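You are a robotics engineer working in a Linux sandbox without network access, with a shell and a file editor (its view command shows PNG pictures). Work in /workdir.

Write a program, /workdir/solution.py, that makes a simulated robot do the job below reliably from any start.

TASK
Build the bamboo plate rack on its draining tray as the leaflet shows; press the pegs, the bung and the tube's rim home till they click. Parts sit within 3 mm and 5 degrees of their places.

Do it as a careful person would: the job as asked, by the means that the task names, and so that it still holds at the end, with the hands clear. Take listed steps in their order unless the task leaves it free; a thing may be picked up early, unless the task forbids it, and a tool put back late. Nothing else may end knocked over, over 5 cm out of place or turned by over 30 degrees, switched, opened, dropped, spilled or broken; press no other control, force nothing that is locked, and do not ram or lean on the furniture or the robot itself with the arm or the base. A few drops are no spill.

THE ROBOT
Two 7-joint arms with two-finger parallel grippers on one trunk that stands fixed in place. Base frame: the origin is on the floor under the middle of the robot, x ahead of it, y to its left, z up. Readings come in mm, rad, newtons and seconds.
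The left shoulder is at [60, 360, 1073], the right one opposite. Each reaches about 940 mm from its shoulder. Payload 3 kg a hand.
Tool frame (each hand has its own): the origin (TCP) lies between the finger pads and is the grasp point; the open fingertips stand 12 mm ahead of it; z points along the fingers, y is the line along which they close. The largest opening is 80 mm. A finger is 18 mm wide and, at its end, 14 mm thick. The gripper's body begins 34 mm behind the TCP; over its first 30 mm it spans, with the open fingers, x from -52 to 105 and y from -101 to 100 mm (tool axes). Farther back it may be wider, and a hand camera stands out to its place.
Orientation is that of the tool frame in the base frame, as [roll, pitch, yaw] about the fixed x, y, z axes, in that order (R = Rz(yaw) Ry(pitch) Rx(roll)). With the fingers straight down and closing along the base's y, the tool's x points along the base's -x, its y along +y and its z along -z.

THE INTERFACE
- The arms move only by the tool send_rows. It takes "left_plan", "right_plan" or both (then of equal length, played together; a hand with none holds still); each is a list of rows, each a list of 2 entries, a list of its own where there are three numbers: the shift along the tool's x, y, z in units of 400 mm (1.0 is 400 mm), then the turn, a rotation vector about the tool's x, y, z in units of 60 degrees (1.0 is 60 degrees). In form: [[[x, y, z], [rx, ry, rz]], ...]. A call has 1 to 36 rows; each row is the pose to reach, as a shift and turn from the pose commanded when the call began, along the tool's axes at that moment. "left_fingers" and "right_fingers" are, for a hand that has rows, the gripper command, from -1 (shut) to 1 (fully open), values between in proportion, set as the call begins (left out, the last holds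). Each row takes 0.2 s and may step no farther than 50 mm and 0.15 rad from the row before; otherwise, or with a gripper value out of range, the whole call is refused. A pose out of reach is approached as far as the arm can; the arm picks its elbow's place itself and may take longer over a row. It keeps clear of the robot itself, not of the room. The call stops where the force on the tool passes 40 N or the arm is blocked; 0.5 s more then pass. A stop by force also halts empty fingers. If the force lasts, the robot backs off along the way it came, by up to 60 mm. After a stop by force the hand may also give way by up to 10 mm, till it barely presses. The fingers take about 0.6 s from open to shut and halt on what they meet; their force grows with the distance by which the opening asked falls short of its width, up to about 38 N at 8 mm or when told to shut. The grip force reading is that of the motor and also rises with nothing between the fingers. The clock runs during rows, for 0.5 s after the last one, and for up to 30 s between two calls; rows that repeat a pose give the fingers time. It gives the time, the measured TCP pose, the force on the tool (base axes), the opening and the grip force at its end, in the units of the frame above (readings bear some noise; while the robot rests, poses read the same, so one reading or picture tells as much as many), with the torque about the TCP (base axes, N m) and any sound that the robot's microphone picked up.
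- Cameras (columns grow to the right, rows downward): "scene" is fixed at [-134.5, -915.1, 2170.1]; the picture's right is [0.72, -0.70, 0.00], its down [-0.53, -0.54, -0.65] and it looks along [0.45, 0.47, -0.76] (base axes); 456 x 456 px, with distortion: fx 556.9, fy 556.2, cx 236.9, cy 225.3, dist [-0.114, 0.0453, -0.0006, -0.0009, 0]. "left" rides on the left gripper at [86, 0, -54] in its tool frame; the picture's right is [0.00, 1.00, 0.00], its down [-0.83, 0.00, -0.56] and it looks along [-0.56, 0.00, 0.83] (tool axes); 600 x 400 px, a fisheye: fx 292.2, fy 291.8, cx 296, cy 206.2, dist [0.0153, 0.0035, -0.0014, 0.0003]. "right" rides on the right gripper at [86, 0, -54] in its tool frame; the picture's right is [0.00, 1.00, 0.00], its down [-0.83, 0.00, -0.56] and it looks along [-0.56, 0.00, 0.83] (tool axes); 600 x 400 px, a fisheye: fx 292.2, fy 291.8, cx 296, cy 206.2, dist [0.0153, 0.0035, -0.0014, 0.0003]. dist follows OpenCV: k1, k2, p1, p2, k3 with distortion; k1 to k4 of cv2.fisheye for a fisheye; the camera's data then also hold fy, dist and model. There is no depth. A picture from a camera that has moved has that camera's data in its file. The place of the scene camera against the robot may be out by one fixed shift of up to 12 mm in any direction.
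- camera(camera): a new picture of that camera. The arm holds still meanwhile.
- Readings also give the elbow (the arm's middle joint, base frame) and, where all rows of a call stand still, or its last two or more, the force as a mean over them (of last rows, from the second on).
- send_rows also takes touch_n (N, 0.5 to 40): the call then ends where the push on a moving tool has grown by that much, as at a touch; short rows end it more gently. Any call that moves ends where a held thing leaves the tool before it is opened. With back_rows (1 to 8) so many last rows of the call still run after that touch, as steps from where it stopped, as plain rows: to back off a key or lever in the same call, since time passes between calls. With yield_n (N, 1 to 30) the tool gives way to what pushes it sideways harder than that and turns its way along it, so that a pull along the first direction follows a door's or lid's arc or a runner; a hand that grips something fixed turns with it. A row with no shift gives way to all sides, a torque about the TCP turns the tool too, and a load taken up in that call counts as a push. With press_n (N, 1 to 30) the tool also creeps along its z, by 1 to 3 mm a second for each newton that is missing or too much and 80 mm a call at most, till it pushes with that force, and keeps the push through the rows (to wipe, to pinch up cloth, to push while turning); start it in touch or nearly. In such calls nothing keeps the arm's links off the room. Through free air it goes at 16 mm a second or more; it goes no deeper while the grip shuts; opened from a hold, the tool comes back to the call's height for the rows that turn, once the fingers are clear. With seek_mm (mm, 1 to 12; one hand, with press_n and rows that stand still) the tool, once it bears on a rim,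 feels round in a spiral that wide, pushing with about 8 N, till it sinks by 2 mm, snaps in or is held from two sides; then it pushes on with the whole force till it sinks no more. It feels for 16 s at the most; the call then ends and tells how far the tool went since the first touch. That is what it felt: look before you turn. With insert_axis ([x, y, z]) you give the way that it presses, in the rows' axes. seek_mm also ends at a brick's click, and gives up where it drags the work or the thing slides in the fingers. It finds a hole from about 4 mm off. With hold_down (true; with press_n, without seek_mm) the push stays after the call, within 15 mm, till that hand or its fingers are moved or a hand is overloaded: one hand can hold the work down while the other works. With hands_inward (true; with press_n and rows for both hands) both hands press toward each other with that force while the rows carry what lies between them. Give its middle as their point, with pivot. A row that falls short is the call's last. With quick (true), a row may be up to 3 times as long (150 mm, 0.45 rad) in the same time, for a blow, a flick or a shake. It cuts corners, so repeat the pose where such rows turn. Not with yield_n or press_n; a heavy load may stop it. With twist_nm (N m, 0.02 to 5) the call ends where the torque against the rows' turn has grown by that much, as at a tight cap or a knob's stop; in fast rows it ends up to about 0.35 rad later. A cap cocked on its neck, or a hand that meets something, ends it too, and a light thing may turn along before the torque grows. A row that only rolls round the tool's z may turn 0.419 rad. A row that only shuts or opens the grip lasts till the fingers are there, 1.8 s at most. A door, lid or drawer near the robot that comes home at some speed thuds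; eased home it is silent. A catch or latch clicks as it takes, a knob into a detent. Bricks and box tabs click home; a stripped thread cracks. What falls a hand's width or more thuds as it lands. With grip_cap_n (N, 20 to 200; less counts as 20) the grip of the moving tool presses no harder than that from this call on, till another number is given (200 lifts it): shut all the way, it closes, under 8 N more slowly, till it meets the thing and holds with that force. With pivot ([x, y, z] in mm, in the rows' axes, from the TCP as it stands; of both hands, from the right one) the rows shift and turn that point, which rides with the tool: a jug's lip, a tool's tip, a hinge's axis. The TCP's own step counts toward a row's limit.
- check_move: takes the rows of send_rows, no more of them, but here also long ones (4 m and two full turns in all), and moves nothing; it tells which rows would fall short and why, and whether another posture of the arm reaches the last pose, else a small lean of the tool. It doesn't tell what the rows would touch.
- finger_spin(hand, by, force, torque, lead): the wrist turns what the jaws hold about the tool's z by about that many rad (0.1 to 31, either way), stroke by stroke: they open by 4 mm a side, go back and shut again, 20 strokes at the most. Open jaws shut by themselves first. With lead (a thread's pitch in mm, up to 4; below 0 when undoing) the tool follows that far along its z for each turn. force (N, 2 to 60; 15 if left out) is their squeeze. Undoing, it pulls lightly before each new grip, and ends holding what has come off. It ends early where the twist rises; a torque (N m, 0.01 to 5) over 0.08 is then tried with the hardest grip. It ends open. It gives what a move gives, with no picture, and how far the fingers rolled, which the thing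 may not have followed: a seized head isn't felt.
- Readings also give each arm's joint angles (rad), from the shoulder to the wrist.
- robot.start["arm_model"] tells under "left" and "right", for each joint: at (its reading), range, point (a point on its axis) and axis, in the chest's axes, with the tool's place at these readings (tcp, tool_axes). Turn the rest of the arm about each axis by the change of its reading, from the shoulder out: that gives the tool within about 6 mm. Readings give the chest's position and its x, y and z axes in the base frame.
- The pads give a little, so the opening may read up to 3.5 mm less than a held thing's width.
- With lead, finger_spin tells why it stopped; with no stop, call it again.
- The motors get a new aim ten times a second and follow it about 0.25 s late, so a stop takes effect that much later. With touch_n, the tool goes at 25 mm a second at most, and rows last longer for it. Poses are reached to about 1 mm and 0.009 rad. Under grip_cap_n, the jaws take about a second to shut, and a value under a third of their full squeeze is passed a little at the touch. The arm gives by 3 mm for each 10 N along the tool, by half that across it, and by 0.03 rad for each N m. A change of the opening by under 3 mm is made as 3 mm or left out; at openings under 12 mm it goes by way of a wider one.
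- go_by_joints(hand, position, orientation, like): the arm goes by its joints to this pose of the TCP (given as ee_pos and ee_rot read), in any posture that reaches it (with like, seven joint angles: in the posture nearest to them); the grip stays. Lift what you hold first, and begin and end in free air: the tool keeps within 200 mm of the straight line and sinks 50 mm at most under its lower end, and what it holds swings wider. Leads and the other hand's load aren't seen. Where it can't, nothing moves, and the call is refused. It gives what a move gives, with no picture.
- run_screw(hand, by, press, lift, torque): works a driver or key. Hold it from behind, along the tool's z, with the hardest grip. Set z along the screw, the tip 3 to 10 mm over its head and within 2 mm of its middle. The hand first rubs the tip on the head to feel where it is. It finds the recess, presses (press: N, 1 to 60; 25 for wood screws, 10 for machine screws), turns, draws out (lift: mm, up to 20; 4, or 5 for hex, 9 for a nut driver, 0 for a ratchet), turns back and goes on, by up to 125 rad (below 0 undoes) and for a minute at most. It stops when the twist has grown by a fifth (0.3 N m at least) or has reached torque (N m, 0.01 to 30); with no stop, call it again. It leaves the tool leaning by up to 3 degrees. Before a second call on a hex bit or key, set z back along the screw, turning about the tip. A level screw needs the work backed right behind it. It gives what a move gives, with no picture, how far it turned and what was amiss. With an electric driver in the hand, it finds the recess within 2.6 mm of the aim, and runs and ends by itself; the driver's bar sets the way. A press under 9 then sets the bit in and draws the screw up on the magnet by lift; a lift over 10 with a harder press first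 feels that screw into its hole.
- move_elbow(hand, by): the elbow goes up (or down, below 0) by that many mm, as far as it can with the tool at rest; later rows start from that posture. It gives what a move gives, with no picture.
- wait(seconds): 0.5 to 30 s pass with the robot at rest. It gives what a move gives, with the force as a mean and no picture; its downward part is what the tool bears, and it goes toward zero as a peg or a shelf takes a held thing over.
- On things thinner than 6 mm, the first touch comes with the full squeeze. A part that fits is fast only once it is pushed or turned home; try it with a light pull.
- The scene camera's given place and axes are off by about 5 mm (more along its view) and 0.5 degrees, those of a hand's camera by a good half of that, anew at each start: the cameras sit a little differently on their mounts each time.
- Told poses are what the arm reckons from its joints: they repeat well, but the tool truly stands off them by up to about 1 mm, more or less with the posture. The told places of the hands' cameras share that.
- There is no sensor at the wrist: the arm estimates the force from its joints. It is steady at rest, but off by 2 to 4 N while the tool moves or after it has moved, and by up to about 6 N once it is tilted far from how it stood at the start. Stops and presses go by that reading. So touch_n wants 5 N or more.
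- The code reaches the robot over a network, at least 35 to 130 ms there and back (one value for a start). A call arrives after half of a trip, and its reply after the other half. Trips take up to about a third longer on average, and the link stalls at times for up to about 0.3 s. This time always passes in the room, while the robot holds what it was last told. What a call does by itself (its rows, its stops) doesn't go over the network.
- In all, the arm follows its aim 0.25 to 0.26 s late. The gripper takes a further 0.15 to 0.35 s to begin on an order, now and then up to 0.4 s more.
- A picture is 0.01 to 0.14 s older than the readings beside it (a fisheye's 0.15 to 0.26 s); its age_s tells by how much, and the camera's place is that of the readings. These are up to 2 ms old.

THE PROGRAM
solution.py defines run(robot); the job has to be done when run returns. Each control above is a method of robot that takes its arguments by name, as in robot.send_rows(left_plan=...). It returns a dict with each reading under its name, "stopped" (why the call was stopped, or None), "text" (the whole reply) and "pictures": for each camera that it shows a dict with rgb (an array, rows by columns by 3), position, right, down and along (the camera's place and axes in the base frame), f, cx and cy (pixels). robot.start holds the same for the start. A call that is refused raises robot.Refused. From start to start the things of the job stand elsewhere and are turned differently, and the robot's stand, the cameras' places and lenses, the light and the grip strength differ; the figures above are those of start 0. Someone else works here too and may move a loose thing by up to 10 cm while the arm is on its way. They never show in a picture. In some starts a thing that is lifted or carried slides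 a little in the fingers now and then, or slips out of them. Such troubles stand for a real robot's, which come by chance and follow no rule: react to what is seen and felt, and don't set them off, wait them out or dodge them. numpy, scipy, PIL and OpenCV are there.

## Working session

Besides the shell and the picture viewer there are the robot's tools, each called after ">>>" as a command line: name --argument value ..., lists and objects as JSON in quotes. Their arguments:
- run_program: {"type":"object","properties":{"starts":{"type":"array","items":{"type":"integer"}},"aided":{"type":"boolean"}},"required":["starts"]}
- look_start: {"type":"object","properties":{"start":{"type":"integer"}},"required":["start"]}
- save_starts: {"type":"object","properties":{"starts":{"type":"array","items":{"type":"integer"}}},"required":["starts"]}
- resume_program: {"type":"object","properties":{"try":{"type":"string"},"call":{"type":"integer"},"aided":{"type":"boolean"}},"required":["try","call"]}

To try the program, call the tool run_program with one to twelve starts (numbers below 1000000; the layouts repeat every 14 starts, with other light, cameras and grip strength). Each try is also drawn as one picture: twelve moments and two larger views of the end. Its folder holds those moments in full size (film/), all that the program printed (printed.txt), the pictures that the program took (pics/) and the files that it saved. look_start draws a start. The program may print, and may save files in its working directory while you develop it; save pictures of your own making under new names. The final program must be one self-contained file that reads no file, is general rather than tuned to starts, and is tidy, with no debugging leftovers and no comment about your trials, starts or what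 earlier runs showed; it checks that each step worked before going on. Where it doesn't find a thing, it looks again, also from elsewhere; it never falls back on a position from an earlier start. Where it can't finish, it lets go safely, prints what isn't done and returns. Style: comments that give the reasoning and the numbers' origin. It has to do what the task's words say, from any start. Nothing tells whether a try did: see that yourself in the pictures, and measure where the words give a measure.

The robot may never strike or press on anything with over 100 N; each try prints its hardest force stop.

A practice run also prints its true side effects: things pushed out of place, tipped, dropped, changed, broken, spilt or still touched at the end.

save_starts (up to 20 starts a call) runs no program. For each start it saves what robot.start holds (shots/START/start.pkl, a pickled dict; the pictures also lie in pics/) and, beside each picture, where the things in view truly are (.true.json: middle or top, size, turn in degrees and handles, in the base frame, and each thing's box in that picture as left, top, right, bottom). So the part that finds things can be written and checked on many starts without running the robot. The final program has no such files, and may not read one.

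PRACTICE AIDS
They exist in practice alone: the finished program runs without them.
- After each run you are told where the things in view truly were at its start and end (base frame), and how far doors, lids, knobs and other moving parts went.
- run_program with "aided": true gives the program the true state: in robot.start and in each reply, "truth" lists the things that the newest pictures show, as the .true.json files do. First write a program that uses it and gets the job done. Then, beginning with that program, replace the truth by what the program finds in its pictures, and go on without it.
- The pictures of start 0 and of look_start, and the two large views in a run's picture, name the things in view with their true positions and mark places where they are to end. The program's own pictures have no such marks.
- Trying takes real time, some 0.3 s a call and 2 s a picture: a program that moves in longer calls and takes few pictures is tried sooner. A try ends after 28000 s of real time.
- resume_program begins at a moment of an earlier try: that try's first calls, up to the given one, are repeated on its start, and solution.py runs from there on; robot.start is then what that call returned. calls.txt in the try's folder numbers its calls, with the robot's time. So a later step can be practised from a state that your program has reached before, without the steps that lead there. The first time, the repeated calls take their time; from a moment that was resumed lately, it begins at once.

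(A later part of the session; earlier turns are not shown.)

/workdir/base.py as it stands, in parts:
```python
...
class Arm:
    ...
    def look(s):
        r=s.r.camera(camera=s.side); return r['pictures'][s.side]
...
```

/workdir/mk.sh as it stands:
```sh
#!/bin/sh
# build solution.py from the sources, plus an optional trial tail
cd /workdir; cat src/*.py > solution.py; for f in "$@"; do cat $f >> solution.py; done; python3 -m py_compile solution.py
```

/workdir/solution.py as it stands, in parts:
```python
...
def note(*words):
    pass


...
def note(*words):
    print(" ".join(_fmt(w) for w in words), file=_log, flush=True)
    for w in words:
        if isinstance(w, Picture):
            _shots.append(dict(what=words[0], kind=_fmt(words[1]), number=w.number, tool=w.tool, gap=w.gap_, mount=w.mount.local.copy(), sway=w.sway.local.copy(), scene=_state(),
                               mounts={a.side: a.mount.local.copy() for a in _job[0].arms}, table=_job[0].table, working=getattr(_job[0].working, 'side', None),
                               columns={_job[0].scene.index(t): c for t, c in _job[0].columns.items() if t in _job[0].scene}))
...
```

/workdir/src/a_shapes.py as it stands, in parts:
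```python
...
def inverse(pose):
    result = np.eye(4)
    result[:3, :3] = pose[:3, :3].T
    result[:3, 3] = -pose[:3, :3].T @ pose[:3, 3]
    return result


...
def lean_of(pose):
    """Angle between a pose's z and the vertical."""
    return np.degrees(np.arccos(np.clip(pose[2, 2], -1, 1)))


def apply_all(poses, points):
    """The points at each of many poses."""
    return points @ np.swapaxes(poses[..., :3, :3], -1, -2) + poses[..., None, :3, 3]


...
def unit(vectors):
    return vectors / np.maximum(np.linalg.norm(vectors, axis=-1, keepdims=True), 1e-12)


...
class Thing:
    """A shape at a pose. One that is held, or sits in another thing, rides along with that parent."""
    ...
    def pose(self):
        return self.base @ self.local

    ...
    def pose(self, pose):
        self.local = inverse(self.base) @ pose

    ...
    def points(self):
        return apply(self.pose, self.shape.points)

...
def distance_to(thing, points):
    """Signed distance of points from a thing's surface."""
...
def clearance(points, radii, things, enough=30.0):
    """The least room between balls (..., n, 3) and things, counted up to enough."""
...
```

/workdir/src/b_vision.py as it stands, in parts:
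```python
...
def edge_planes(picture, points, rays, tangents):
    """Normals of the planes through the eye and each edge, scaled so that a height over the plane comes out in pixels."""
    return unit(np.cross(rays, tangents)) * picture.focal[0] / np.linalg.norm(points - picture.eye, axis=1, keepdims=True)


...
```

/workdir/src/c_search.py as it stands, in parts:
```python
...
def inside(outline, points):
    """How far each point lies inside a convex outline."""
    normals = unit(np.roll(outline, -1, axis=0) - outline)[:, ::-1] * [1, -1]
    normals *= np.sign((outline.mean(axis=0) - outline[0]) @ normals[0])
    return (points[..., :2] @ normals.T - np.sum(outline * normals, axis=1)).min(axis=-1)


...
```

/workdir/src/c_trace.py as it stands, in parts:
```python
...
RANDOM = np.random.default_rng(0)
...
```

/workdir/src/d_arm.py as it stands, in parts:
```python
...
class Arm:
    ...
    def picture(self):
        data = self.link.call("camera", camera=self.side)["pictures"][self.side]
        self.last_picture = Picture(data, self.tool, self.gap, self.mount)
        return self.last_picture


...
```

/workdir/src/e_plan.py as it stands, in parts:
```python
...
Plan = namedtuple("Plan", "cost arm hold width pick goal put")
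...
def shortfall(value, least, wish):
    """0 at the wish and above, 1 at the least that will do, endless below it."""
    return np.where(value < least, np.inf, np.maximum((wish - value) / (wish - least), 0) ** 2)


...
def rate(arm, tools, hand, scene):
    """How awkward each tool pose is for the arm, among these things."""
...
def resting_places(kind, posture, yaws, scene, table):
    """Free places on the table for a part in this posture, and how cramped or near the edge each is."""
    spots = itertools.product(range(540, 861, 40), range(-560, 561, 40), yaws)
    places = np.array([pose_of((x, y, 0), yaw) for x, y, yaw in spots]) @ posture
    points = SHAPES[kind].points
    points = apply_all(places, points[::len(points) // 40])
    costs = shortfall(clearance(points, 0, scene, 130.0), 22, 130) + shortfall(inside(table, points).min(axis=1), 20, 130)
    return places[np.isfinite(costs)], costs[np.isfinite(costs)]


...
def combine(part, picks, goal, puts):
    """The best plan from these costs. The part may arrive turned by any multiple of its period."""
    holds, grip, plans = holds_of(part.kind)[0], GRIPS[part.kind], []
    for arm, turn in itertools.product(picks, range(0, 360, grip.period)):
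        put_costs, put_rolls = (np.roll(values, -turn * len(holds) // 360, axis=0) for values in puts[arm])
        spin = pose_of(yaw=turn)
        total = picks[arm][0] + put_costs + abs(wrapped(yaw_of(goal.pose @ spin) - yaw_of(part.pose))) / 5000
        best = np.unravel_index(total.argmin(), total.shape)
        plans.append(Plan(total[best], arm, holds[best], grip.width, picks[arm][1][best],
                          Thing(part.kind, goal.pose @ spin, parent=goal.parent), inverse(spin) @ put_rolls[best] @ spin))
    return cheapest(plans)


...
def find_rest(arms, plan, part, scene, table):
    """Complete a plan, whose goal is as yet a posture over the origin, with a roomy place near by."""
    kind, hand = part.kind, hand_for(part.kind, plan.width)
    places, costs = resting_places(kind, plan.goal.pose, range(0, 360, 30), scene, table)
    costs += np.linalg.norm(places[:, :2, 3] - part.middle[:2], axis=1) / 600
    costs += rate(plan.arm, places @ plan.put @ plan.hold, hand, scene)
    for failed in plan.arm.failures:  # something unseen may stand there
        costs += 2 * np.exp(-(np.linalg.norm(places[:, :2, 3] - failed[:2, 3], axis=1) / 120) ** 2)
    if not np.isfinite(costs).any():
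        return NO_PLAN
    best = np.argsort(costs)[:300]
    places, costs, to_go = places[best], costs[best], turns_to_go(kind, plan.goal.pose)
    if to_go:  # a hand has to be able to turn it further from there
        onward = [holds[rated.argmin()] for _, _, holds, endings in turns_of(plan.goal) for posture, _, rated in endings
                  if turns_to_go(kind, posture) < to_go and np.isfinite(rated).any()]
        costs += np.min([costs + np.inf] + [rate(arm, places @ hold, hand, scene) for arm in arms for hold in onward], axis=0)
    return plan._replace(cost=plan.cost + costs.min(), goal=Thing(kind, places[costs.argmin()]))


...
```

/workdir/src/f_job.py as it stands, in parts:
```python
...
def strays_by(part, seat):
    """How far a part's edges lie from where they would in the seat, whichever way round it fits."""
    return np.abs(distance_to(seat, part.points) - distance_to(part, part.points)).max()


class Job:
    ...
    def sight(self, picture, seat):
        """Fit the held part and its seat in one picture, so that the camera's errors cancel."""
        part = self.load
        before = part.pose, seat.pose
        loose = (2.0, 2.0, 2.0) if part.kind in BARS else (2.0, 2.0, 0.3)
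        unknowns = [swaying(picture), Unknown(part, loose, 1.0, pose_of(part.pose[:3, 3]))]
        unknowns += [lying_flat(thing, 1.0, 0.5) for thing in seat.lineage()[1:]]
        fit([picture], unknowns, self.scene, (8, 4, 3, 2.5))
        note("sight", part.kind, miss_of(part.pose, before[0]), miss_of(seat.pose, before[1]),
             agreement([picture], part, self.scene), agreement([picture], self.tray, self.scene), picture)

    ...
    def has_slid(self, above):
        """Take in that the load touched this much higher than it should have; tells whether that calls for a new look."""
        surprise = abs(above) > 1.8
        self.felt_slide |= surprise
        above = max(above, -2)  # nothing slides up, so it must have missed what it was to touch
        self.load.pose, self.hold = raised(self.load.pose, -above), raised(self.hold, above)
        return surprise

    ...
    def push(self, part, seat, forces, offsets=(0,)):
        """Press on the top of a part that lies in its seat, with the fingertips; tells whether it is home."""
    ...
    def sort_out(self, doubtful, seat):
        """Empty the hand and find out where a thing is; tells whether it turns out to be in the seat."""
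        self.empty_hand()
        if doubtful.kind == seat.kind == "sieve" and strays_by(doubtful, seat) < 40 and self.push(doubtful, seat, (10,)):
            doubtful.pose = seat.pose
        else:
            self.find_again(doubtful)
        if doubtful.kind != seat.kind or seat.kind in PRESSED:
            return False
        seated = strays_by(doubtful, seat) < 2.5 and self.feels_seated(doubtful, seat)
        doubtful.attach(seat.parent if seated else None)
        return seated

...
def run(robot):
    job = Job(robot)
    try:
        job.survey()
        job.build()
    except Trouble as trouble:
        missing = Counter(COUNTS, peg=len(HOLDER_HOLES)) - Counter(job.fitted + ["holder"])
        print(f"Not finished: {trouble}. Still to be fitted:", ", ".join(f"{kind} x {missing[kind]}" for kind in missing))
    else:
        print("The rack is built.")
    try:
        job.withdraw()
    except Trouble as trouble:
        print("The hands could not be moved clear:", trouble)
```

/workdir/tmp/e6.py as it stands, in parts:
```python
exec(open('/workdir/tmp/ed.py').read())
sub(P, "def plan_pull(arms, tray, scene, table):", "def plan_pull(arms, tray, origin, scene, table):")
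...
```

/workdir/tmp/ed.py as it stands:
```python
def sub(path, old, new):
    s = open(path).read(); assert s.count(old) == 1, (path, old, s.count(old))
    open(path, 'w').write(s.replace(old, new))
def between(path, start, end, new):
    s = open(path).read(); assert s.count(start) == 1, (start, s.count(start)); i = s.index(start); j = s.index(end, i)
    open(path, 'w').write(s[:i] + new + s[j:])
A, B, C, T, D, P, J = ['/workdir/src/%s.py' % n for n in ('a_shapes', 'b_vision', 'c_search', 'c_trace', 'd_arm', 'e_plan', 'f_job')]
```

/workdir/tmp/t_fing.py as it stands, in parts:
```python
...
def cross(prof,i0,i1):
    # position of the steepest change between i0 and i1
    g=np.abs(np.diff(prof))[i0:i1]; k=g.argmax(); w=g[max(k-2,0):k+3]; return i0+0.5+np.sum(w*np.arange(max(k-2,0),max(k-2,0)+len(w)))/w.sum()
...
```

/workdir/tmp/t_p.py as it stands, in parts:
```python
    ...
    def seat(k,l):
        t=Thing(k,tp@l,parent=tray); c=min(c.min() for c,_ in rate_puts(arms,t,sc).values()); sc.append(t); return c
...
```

```bash
cd /workdir && cat src/c_search.py src/c_trace.py
```

```text
# ----------------------------------------------------------------------------
# Searching: top views made from the pictures give rough places, which the edge fit then checks.
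# ----------------------------------------------------------------------------

CELL = 2.0
AREA = ((440.0, 1100.0), (-760.0, 760.0))  # x and y of all that the arms could reach on the table


def ramp(values, zero, one):
    return np.clip((values - zero) / (one - zero), 0, 1)


def colour_masks(picture):
    """How much each pixel is of each colour (0 to 1), and whether it shows the scene at all."""
    if picture.masks is None:
        rows, columns = np.indices(picture.rgb.shape[:2])[:, ::4, ::4]
        pixels = np.stack([columns, rows], axis=-1).reshape(-1, 2).astype(float)
        rays = picture.rays(pixels)
        free = picture.shows(pixels) & np.isinf(cast(picture.eye, rays, solids_of([picture.hand]))[0])
        free = ndimage.binary_erosion(free.reshape(rows.shape), border_value=1)
        # The table is the least red of what lies in the middle of the work area.
        ground = picture.eye + rays * ((TABLE_Z - picture.eye[2]) / np.minimum(rays[:, 2:], -1e-3))
        central = (np.abs(ground[:, 0] - 760) < 220) & (np.abs(ground[:, 1]) < 600)
        looks = cv2.GaussianBlur(picture.looks, (0, 0), 3)[::4, ::4][free & central.reshape(rows.shape)]
        table = np.median(looks[looks[:, 1] < np.percentile(looks[:, 1], 35)], axis=0)
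        bright, red, yellow = (picture.looks - table).transpose(2, 0, 1)
        warm = ramp(red, 0.15, 0.32) * ramp(red + yellow, 0.25, 0.45)
        orange = ramp(red, 0.62, 0.8) * ramp(bright, -0.7, -0.4)
        pale = ramp(red - yellow, 0.12, 0.28) * ramp(red + yellow, 0.4, 0.25)
        picture.masks = dict(wood=warm * (1 - orange), orange=orange, grey=pale, white=pale * ramp(bright, 0.25, 0.6),
                             green=ramp(red, 0.17, 0.09),
                             seen=cv2.resize(free.astype(np.float32), picture.rgb.shape[1::-1]))
    return picture.masks


def top_view(pictures, colour, height, area):
    """A colour's share on the level at this height, over all pictures; 0.5 where none shows it."""
    xs, ys = np.meshgrid(*(np.arange(low, high, CELL) for low, high in area), indexing="ij")
    points = np.stack([xs, ys, np.full_like(xs, TABLE_Z + height)], axis=-1)
    total, weights = np.full(xs.shape, 0.5e-4), np.full(xs.shape, 1e-4)
    for picture in pictures:
        masks, pixels = colour_masks(picture), picture.project(points)
        # Steep views count most: they show the least of a thing's sides.
        steepness = np.maximum(unit(picture.eye - points)[..., 2], 0)
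        weight = (sample(masks["seen"], pixels) > 0.99) * picture.shows(pixels) * steepness ** 4
        total += weight * sample(masks[colour].astype(np.float32), pixels)
        weights += weight
    return (total / weights).astype(np.float32)


def match(view, within, around, yaw):
    """Score each place by the colour's share in the points within less that in the points around."""
    size = int(np.ceil(np.linalg.norm(around, axis=1).max() / CELL)) + 1
    kernel, turn = np.zeros((2 * size + 1,) * 2, np.float32), pose_of(yaw=yaw)[:2, :2]
    for points, sign in ((within, 1), (around, -1)):
        cells = np.round(points @ turn.T / CELL).astype(int) + size
        np.add.at(kernel, (cells[:, 0], cells[:, 1]), sign / len(points))
    return cv2.filter2D(view, -1, kernel, borderType=cv2.BORDER_REPLICATE)


def best_places(view, within, around, yaws, area, count):
    """The best few (score, x, y, yaw), at least 16 mm apart."""
    best, best_yaw = np.full(view.shape, -np.inf), np.zeros(view.shape)
    for yaw in yaws:
        score = match(view, within, around, yaw)
        best_yaw[score > best] = yaw
        best = np.maximum(best, score)
    peaks = np.argwhere(best == ndimage.maximum_filter(best, 17))
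    peaks = sorted(peaks, key=lambda cell: -best[tuple(cell)])[:count]
    return [(best[i, j], area[0][0] + i * CELL, area[1][0] + j * CELL, best_yaw[i, j]) for i, j in peaks]


def flat_grid(half_x, half_y):
    return np.stack(np.meshgrid(np.arange(-half_x, half_x + 1), np.arange(-half_y, half_y + 1)), -1).reshape(-1, 2)


def outline_points(thing):
    """Points just inside and just outside a thing's outline as seen from above."""
    grid = flat_grid(*np.ceil([thing.shape.radius + 14] * 2))
    heights = {apply(thing.pose, solid.centre)[2].round(1) for solid in thing.shape.solids}
    distance = np.min([distance_to(thing, np.c_[grid, np.full(len(grid), z)]) for z in heights], axis=0)
    return grid[(distance < -0.9) & (distance > -14)], grid[(distance > 3) & (distance < 11)]


def find_table(pictures):
    """The outline of the table top: the rectangle round all green patches over 60 mm wide."""
    cells = np.argwhere(ndimage.binary_opening(top_view(pictures, "green", 0, AREA) > 0.6, np.ones((30, 30))))
    return cv2.boxPoints(cv2.minAreaRect(np.float32(cells * CELL + np.array(AREA)[:, 0])))


def inside(outline, points):
    """How far each point lies inside a convex outline."""
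    normals = unit(np.roll(outline, -1, axis=0) - outline)[:, ::-1] * [1, -1]
    normals *= np.sign((outline.mean(axis=0) - outline[0]) @ normals[0])
    return (points[..., :2] @ normals.T - np.sum(outline * normals, axis=1)).min(axis=-1)


def find_leaflet(pictures):
    """The leaflet stands behind the work: a long white edge with green in front of it."""
    area = ((820.0, 1180.0), AREA[1])
    band = flat_grid(5, 225)
    ends = np.vstack([flat_grid(5, 8) + [8, sign * 240] for sign in (-1, 1)] * 12)
    view = top_view(pictures, "white", 6, area)
    places = best_places(view, band + [14, 0], np.vstack([band - [8, 0], ends]), np.arange(-30, 31, 2), area, 1)
    score, x, y, yaw = places[0]
    return Thing("leaflet", pose_of((x, y, TABLE_Z), yaw)) if score > 0.35 else None


# For each kind: its colour, the height of the cut that is matched, and the angle after which that cut repeats.
SEARCH = {"tray": ("grey", 11.0, 180), "tube": ("wood", 100.0, 0), "holder": ("wood", 13.0, 180),
          "rail": ("wood", 19.0, 180), "foot": ("wood", 14.0, 180), "bung": ("orange", 16.0, 0),
          "rim": ("white", 10.5, 180), "sieve": ("grey", 7.0, 0)}


def nearest_pictures(pictures, thing, count=3):
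    showing = [picture for picture in pictures for pixel in [picture.project(thing.middle)]
               if picture.shows(pixel, margin=10) and sample(colour_masks(picture)["seen"], [[pixel]]) > 0.99]
    return sorted(showing, key=lambda picture: np.linalg.norm(picture.eye - thing.middle))[:count]


def is_gone(picture, thing, scene):
    """Whether the picture shows the bare table in much of the place of a wooden thing near by."""
    pixels = picture.project(thing.middle + 0.75 * (thing.points - thing.middle))
    own, rest = (cast(picture.eye, picture.rays(pixels), solids_of(things))[0]
                 for things in ([thing], [picture.hand] + [other for other in scene if other is not thing]))
    shown = picture.shows(pixels) & (own < np.minimum(rest, 350))
    return shown.mean() > 0.2 and sample(colour_masks(picture)["green"], [pixels[shown]]).mean() > 0.4


def footprint(thing):
    return cv2.convexHull(np.float32(thing.points[:, :2]))[:, 0]


def overlaps(thing, scene, depth=3.0):
    """Whether a thing on the table would lie that deep in another one; hollow things count as filled."""
    standing = [other for other in scene if other.points[:, 2].min() < TABLE_Z + 1]
    return (clearance(np.vstack([thing.points, thing.middle]), 0, scene) < -depth
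            or any(inside(footprint(other), thing.middle) > 0 for other in standing))


def search(pictures, thing, scene, table=None, candidates=6):
    """Move a thing, with what sits in it, to where the pictures show it standing on the table; tells whether they do."""
    colour, height, period = SEARCH[thing.kind]
    others = [other for other in scene if thing not in other.lineage()]
    within, around = outline_points(Thing(thing.kind, np.eye(4)))
    view = top_view(pictures, colour, height, AREA)
    if thing.kind == "tube":  # only the tube is wood both low down and this high up
        view = np.minimum(view, top_view(pictures, colour, 50.0, AREA))
    yaws = np.arange(0, max(period, 1), np.clip(150 / thing.shape.radius, 2, 6))
    before, found = thing.pose, []
    for score, x, y, yaw in best_places(view, within, around, yaws, AREA, 60):
        # The holder looks the same from both ends, so it is taken to be turned as little as possible.
        yaw = yaw_of(before) + wrapped(yaw - yaw_of(before), 180)
        for turn in (0, 180) if thing.kind == "tray" else (0,):
            thing.pose = pose_of((x, y, TABLE_Z), yaw + turn)
            views = nearest_pictures(pictures, thing)
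            if (score < 0.15 or len(found) >= candidates or not views or overlaps(thing, others)
                    or table is not None and inside(table, thing.middle) < -10):
                continue
            # The cameras may not be calibrated yet, so each picture is given some play for the check.
            play = [Unknown(view.sway, 1.5, 0.4, np.eye(4)) for view in views]
            fit(views, [lying_flat(thing)] + play, scene, reaches=(12, 6, 3))
            share, total = agreement(views, thing, scene, within=1.5, plain_only=thing.kind != "tray")
            found.append((share * (total > 8), thing.pose))
            for unknown in play:
                unknown.undo()
    share, pose = max(found, key=lambda entry: entry[0], default=(0, None))
    note("search", thing.kind, [entry[0] for entry in found])
    thing.pose = pose if share > 0.45 else before
    return share > 0.45


# ----------------------------------------------------------------------------
# Tracing a part that has fallen, however it lies. What the known things don't explain in
# several pictures outlines it in space; the edge fit then tells which way up it is.
# ----------------------------------------------------------------------------

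COLOURS = {"bung": "orange", "rim": "white", "sieve": "grey"}  # all else is wood
MAY_LOOK = {"wood": (WOOD, BROWN, HOLE, ORANGE), "orange": (ORANGE,), "white": (WHITE, STEEL), "grey": (WHITE, STEEL)}
RANDOM = np.random.default_rng(0)


def evidence(picture, colour, scene, table):
    """At half size: up to 1 where a part of this colour shows, -1 where none can be; and the known things' distance."""
    masks = colour_masks(picture)
    rows, columns = np.indices(picture.rgb.shape[:2])[:, ::2, ::2]
    rays = picture.rays(np.stack([columns, rows], axis=-1).astype(float))
    distance, look = (values.reshape(rows.shape) for values in cast(picture.eye, rays.reshape(-1, 3), solids_of(scene)))
    ground = picture.eye + rays * ((TABLE_Z - picture.eye[2]) / np.minimum(rays[..., 2:], -1e-3))
    look[(look == TABLE) & (inside(table, ground) < 8)] = UNKNOWN
    explained = ndimage.binary_dilation(np.isin(MATERIAL[look], MAY_LOOK[colour] + (UNKNOWN,)), iterations=2)
    # On its own colour, a part shows only by shading where the known surface should be even.
    depth = np.minimum(distance, 2000.0)
    even = ((ndimage.maximum_filter(look, 5) == ndimage.minimum_filter(look, 5)) & (look != UNKNOWN)
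            & (ndimage.maximum_filter(np.abs(ndimage.laplace(depth)), 3) < 2))
    shading = ramp(ndimage.morphological_gradient(picture.looks[::2, ::2, 0], 3), 0.06, 0.2) * even
    share = masks[colour][::2, ::2]
    score = np.where(explained, np.maximum(share, shading) * (1 + shading), 2 * share) - 1
    return score.astype(np.float32), depth.astype(np.float32)


class Trace:
    """The evidence for a part in each cell of the space over an area, up to 150 mm high."""

    def __init__(self, pictures, kind, scene, table, area):
        self.kind, self.shape = kind, SHAPES[kind]
        limits = np.array([*area, (TABLE_Z, TABLE_Z + 150)])
        self.corner, self.cell = limits[:, 0], np.cbrt(np.prod(np.diff(limits)) / 1e6)  # a million cells
        axes = [np.arange(low + self.cell / 2, high, self.cell, dtype=np.float32) for low, high in limits]
        self.points = np.stack(np.meshgrid(*axes, indexing="ij"), axis=-1)
        total, count = np.zeros((2, *self.points.shape[:3]), np.float32)
        for picture in pictures:
            score, depth = evidence(picture, COLOURS.get(kind, "wood"), scene, table)
            for index, points in enumerate(self.points):
                pixels = picture.project(points)
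                shown = (picture.shows(pixels) & (sample(picture.masks["seen"], pixels) > 0.99)
                         & (np.linalg.norm(points - picture.eye, axis=-1) < sample(depth, pixels / 2) + 3))
                total[index] += shown * sample(score, pixels / 2)
                count[index] += shown
        self.grid = total / np.maximum(count, 3)
        body = RANDOM.uniform(self.shape.low, self.shape.high, (4000, 3))
        depth = distance_to(Thing(kind, np.eye(4)), body)
        self.body = body[(-3 < depth) & (depth < -0.5)][:200] - self.shape.middle

    def scores(self, middles, turns):
        points = self.body @ turns.as_matrix().transpose(0, 2, 1) + middles[:, None]
        cells = np.floor((points - self.corner) / self.cell).astype(int) + 1
        cells = np.clip(cells, 0, np.add(self.grid.shape, 1))
        return np.pad(self.grid, 1, constant_values=-1)[tuple(cells.transpose(2, 0, 1))].mean(axis=1)

    def take_best(self, count=3000):
        """The best score and pose, by breeding from the best of many; that place is then struck out."""
        blurred = ndimage.uniform_filter(np.maximum(self.grid, 0) ** 3, max(2, int(8 / self.cell))).ravel().clip(1e-9)
        middles = self.points.reshape(-1, 3)[RANDOM.choice(blurred.size, count, p=blurred / blurred.sum(dtype=float))]
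        # Most things come to rest standing or lying, a few leaning.
        pitches = RANDOM.choice([0, 90], count) + RANDOM.choice([0, 30], count, p=[0.7, 0.3]) * RANDOM.normal(size=count)
        turns = Rotation.from_euler("ZY", np.c_[RANDOM.uniform(0, 360, count), pitches], degrees=True)
        scores = self.scores(middles, turns)
        for spread in np.geomspace(0.3 * self.shape.radius + 2, 1.0, 12):
            best = np.argsort(-scores)[:count // 15]
            parents = np.resize(best, count)
            sizes = spread * RANDOM.random((count, 1)) * (np.arange(count) >= len(best))[:, None]
            middles = middles[parents] + sizes * RANDOM.normal(size=(count, 3))
            turns = Rotation.from_rotvec(sizes / self.shape.radius * RANDOM.normal(size=(count, 3))) * turns[parents]
            scores = self.scores(middles, turns)
        best = scores.argmax()
        pose = from_twist(np.r_[middles[best], turns[best].as_rotvec()]) @ pose_of(-self.shape.middle)
        near = np.linalg.norm(self.points - middles[best], axis=-1) < self.shape.radius + 5
        self.grid[near] = np.minimum(self.grid[near], np.where(distance_to(Thing(self.kind, pose), self.points[near]) < 5, 0, 1))
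        return scores[best], pose


def ends_of(kind):
    """The turns that put either end up; the tube and the sieve are taken to be the right way up."""
    return (0,) if kind in ("tube", "sieve") else (0, 180)


def alike_poses(kind, pose):
    """The poses that fill much the same space: a bar's rolls, either end up, and the turns of the rim's bar."""
    shape = SHAPES[kind]
    axis, middle = pose[:3, :3] @ AXES[kind], apply(pose, shape.middle)
    axis *= np.copysign(1, axis[2])
    heading, slope = np.degrees(np.arctan2(axis[1], axis[0])), np.degrees(np.arcsin(min(axis[2], 1)))
    if kind in BARS:
        turns = [pose_of(pitch=-slope, roll=roll) for roll in range(0, 360, 30)]
    else:
        turns = [pose_of(pitch=90 - slope + flip) @ pose_of(yaw=yaw)
                 for flip in ends_of(kind) for yaw in (range(0, 180, 30) if kind == "rim" else (0,))]
    poses = [pose_of(middle, heading) @ turn @ pose_of(-shape.middle) for turn in turns]
    if kind == "sieve":  # views from above hardly tell how a disc leans; on the tray's wall it is by some 20 degrees
        poses += [rested(kind, pose_of(middle, yaw, 20) @ pose_of(-shape.middle)) for yaw in range(0, 360, 60)]
    return poses


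def squared(thing):
    """The thing's pose, turned the least way to stand or lie level."""
    up = thing.pose[2, :3]
    sides = np.vstack([np.eye(3), -np.eye(3)] if thing.kind in BARS else [UP, -UP, unit(up * [1, 1, 0])])
    side = thing.pose[:3, :3] @ sides[(sides @ up).argmax()]
    turn = Rotation.align_vectors([UP], [side])[0].as_rotvec()
    return turned(thing.pose, from_twist(np.r_[0, 0, 0, turn]), thing.middle)


def locate(pictures, part, scene, table, centre):
    """Move a part to where the pictures show it within 180 mm of centre; tells whether they do."""
    def free():
        return [Unknown(part, 4.0, 8.0, pose_of(part.middle))] + [swaying(picture) for picture in pictures]

    def level():
        return [lying_flat(part, 4.0, 8.0)] + [swaying(picture) for picture in pictures]

    others, before = [thing for thing in scene if part not in thing.lineage()], part.pose
    trace = Trace(pictures, part.kind, others, table, centre[:2, None] + np.array(both(180.0)))
    for _ in range(3):
        score, pose = trace.take_best()
        note("   trace", part.kind, score, apply(pose, part.shape.middle), pose[:3, :3] @ AXES[part.kind])
        if score < 0.05:
            break
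        guesses = [Guess(alike, free, (9, 5, 3), 0) for alike in alike_poses(part.kind, pose)]
        best_fit(pictures, part, scene, guesses, plain_only=False)
        # Where it fits as well lying level on the table or the tray's floor, that gives its height better.
        ends = [turned(np.eye(4), pose_of(pitch=flip), part.shape.middle) for flip in ends_of(part.kind)]
        guesses = [Guess(rested(part.kind, squared(part) @ end, TABLE_Z + floor), level, (4, 3), 0)
                   for end in ends for floor in (0, TRAY_FLOOR)]
        guesses += [Guess(part.pose, free, (3,), 0.06), Guess(before, level, (4, 3), -0.02)]
        if best_fit(pictures, part, scene, guesses, plain_only=False) > 0.45:
            return True
    part.pose = before
    return False
```

```bash
cd /workdir && cat > fin.py <<'EOF'
"""build the final solution.py: the sources without note() calls and lines marked '# dev'"""
import ast, glob, re, sys
src = ''.join(open(f).read() for f in sorted(glob.glob('/workdir/src/*.py')))
lines = src.split('\n'); drop = set()
for node in ast.walk(ast.parse(src)):
    if isinstance(node, ast.Expr) and isinstance(node.value, ast.Call) and getattr(node.value.func, 'id', '') == 'note':
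        drop |= set(range(node.lineno - 1, node.end_lineno))
    if isinstance(node, ast.FunctionDef) and node.name == 'note':
        drop |= set(range(node.lineno - 1, node.end_lineno + 2))
out = '\n'.join(l for i, l in enumerate(lines) if i not in drop and not l.rstrip().endswith('# dev'))
tree = ast.parse(out)
open(sys.argv[1] if sys.argv[1:] else '/workdir/solution.py', 'w').write(out)
# checks
names = [n.id for n in ast.walk(tree) if isinstance(n, ast.Name) and isinstance(n.ctx, ast.Load)]
attrs = [n.attr for n in ast.walk(tree) if isinstance(n, ast.Attribute) and isinstance(n.ctx, ast.Load)]
for n in ast.walk(tree):
    if isinstance(n, (ast.FunctionDef, ast.ClassDef)) and n.name not in names + attrs and not n.name.startswith('__') and n.name != 'run':
        print('unused def', n.name)
    if isinstance(n, ast.FunctionDef):
        loads = {m.id for m in ast.walk(n) if isinstance(m, ast.Name) and isinstance(m.ctx, ast.Load)}
        for m in ast.walk(n):
            if isinstance(m, ast.Name) and isinstance(m.ctx, ast.Store) and m.id not in loads and m.id != '_': print('unused local', n.name, m.id)
            if isinstance(m, ast.arg) and m.arg not in loads and m.arg != 'self': print('unused arg', n.name, m.arg)
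    if isinstance(n, ast.Attribute) and isinstance(n.ctx, ast.Store) and n.attr not in attrs: print('unused attr', n.attr)
for n in tree.body:
    if isinstance(n, ast.Assign):
        for m in ast.walk(n):
            if isinstance(m, ast.Name) and isinstance(m.ctx, ast.Store) and m.id not in names: print('unused global', m.id)
long = [(i + 1, len(l)) for i, l in enumerate(out.split('\n')) if len(l) > 120]
print(out.count('\n'), 'lines;', len(long), 'over 120:', long)
EOF
python3 fin.py tmp/final.py; python3 -m pyflakes --version 2>&1 | head -1
```

```text
unused def lean_of
unused local sight before
2255 lines; 11 over 120: [(589, 122), (590, 122), (821, 121), (914, 121), (927, 129), (1272, 122), (1344, 122), (1475, 126), (2006, 122), (2135, 121), (2249, 122)]
python3.13: No module named pyflakes
```

```bash
cd /workdir && python3 - <<'EOF'
exec(open('tmp/ed.py').read())
between(A,'def lean_of','def apply_all','')
s=open('dev.py').read()
if 'def lean_of' not in s: open('dev.py','a').write("def lean_of(pose): return np.degrees(np.arccos(np.clip(pose[2, 2], -1, 1)))\n")
sub(J,'        before = part.pose, seat.pose\n','        before = part.pose, seat.pose  # dev\n')
sub(B,'''    """Normals of the planes through the eye and each edge, scaled so that a height over the plane comes out in pixels."""
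    return unit(np.cross(rays, tangents)) * picture.focal[0] / np.linalg.norm(points - picture.eye, axis=1, keepdims=True)
''','''    """Normals of the planes through the eye and each edge, scaled so that a height over one comes out in pixels."""
    distances = np.linalg.norm(points - picture.eye, axis=1, keepdims=True)
    return unit(np.cross(rays, tangents)) * picture.focal[0] / distances
''')
sub(C,'''"""Move a thing, with what sits in it, to where the pictures show it standing on the table; tells whether they do."""''',
 '''"""Move a thing, with what sits in it, to where the pictures show it on the table; tells whether they do."""''')
sub(T,'''        pitches = RANDOM.choice([0, 90], count) + RANDOM.choice([0, 30], count, p=[0.7, 0.3]) * RANDOM.normal(size=count)
''','''        leans = RANDOM.choice([0, 30], count, p=[0.7, 0.3]) * RANDOM.normal(size=count)
        pitches = RANDOM.choice([0, 90], count) + leans
''')
sub(T,'''        self.grid[near] = np.minimum(self.grid[near], np.where(distance_to(Thing(self.kind, pose), self.points[near]) < 5, 0, 1))
''','''        apart = distance_to(Thing(self.kind, pose), self.points[near]) >= 5
        self.grid[near] = np.minimum(self.grid[near], apart)
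''')
sub(P,'''    costs = shortfall(clearance(points, 0, scene, 130.0), 22, 130) + shortfall(inside(table, points).min(axis=1), 20, 130)
''','''    costs = (shortfall(clearance(points, 0, scene, 130.0), 22, 130)
             + shortfall(inside(table, points).min(axis=1), 20, 130))
''')
sub(P,'''        plans.append(Plan(total[best], arm, holds[best], grip.width, picks[arm][1][best],
                          Thing(part.kind, goal.pose @ spin, parent=goal.parent), inverse(spin) @ put_rolls[best] @ spin))
''','''        turned_goal = Thing(part.kind, goal.pose @ spin, parent=goal.parent)
        plans.append(Plan(total[best], arm, holds[best], grip.width, picks[arm][1][best],
                          turned_goal, inverse(spin) @ put_rolls[best] @ spin))
''')
sub(P,'''        costs += np.min([costs + np.inf] + [rate(arm, places @ hold, hand, scene) for arm in arms for hold in onward], axis=0)
''','''        retakes = [rate(arm, places @ hold, hand, scene) for arm in arms for hold in onward]
        costs += np.min(retakes, axis=0) if retakes else np.inf
''')
sub(J,'''"""Take in that the load touched this much higher than it should have; tells whether that calls for a new look."""''',
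 '''"""Take in that the load touched this much higher than it should; tells whether that calls for a new look."""''')
sub(J,'''        if doubtful.kind == seat.kind == "sieve" and strays_by(doubtful, seat) < 40 and self.push(doubtful, seat, (10,)):
''','''        may_be_in_socket = doubtful.kind == seat.kind == "sieve" and strays_by(doubtful, seat) < 40
        if may_be_in_socket and self.push(doubtful, seat, (10,)):
''')
sub(J,'''        print(f"Not finished: {trouble}. Still to be fitted:", ", ".join(f"{kind} x {missing[kind]}" for kind in missing))
''','''        print(f"Not finished: {trouble}.")
        print("Still to be fitted:", ", ".join(f"{count} x {kind}" for kind, count in missing.items()))
''')
s=open(A).read()
open(A,'w').write('''"""Builds the bamboo plate rack on its draining tray, in the order of the leaflet.

Every part is a known shape, which is found in the hand cameras' pictures and fitted to the edges there. A planner
picks the hand and the hold with which a part can be both taken and put in. The part is then aimed by sight, let into
its seat by touch, and checked by its click, its height or a picture. If a part has been moved, or slips out of the
fingers, it is looked for again, righted if need be, and taken anew.
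"""

'''+s)
EOF
python3 fin.py tmp/final.py; ./mk.sh tmp/log.py; grep -n -i "trial\|start [0-9]\|earlier\|runs\b\|debug\|practice" tmp/final.py
```

```text
2265 lines; 0 over 120: []
171:# The tray's x runs toward the end with the socket; the socket lies on its +y side.
```

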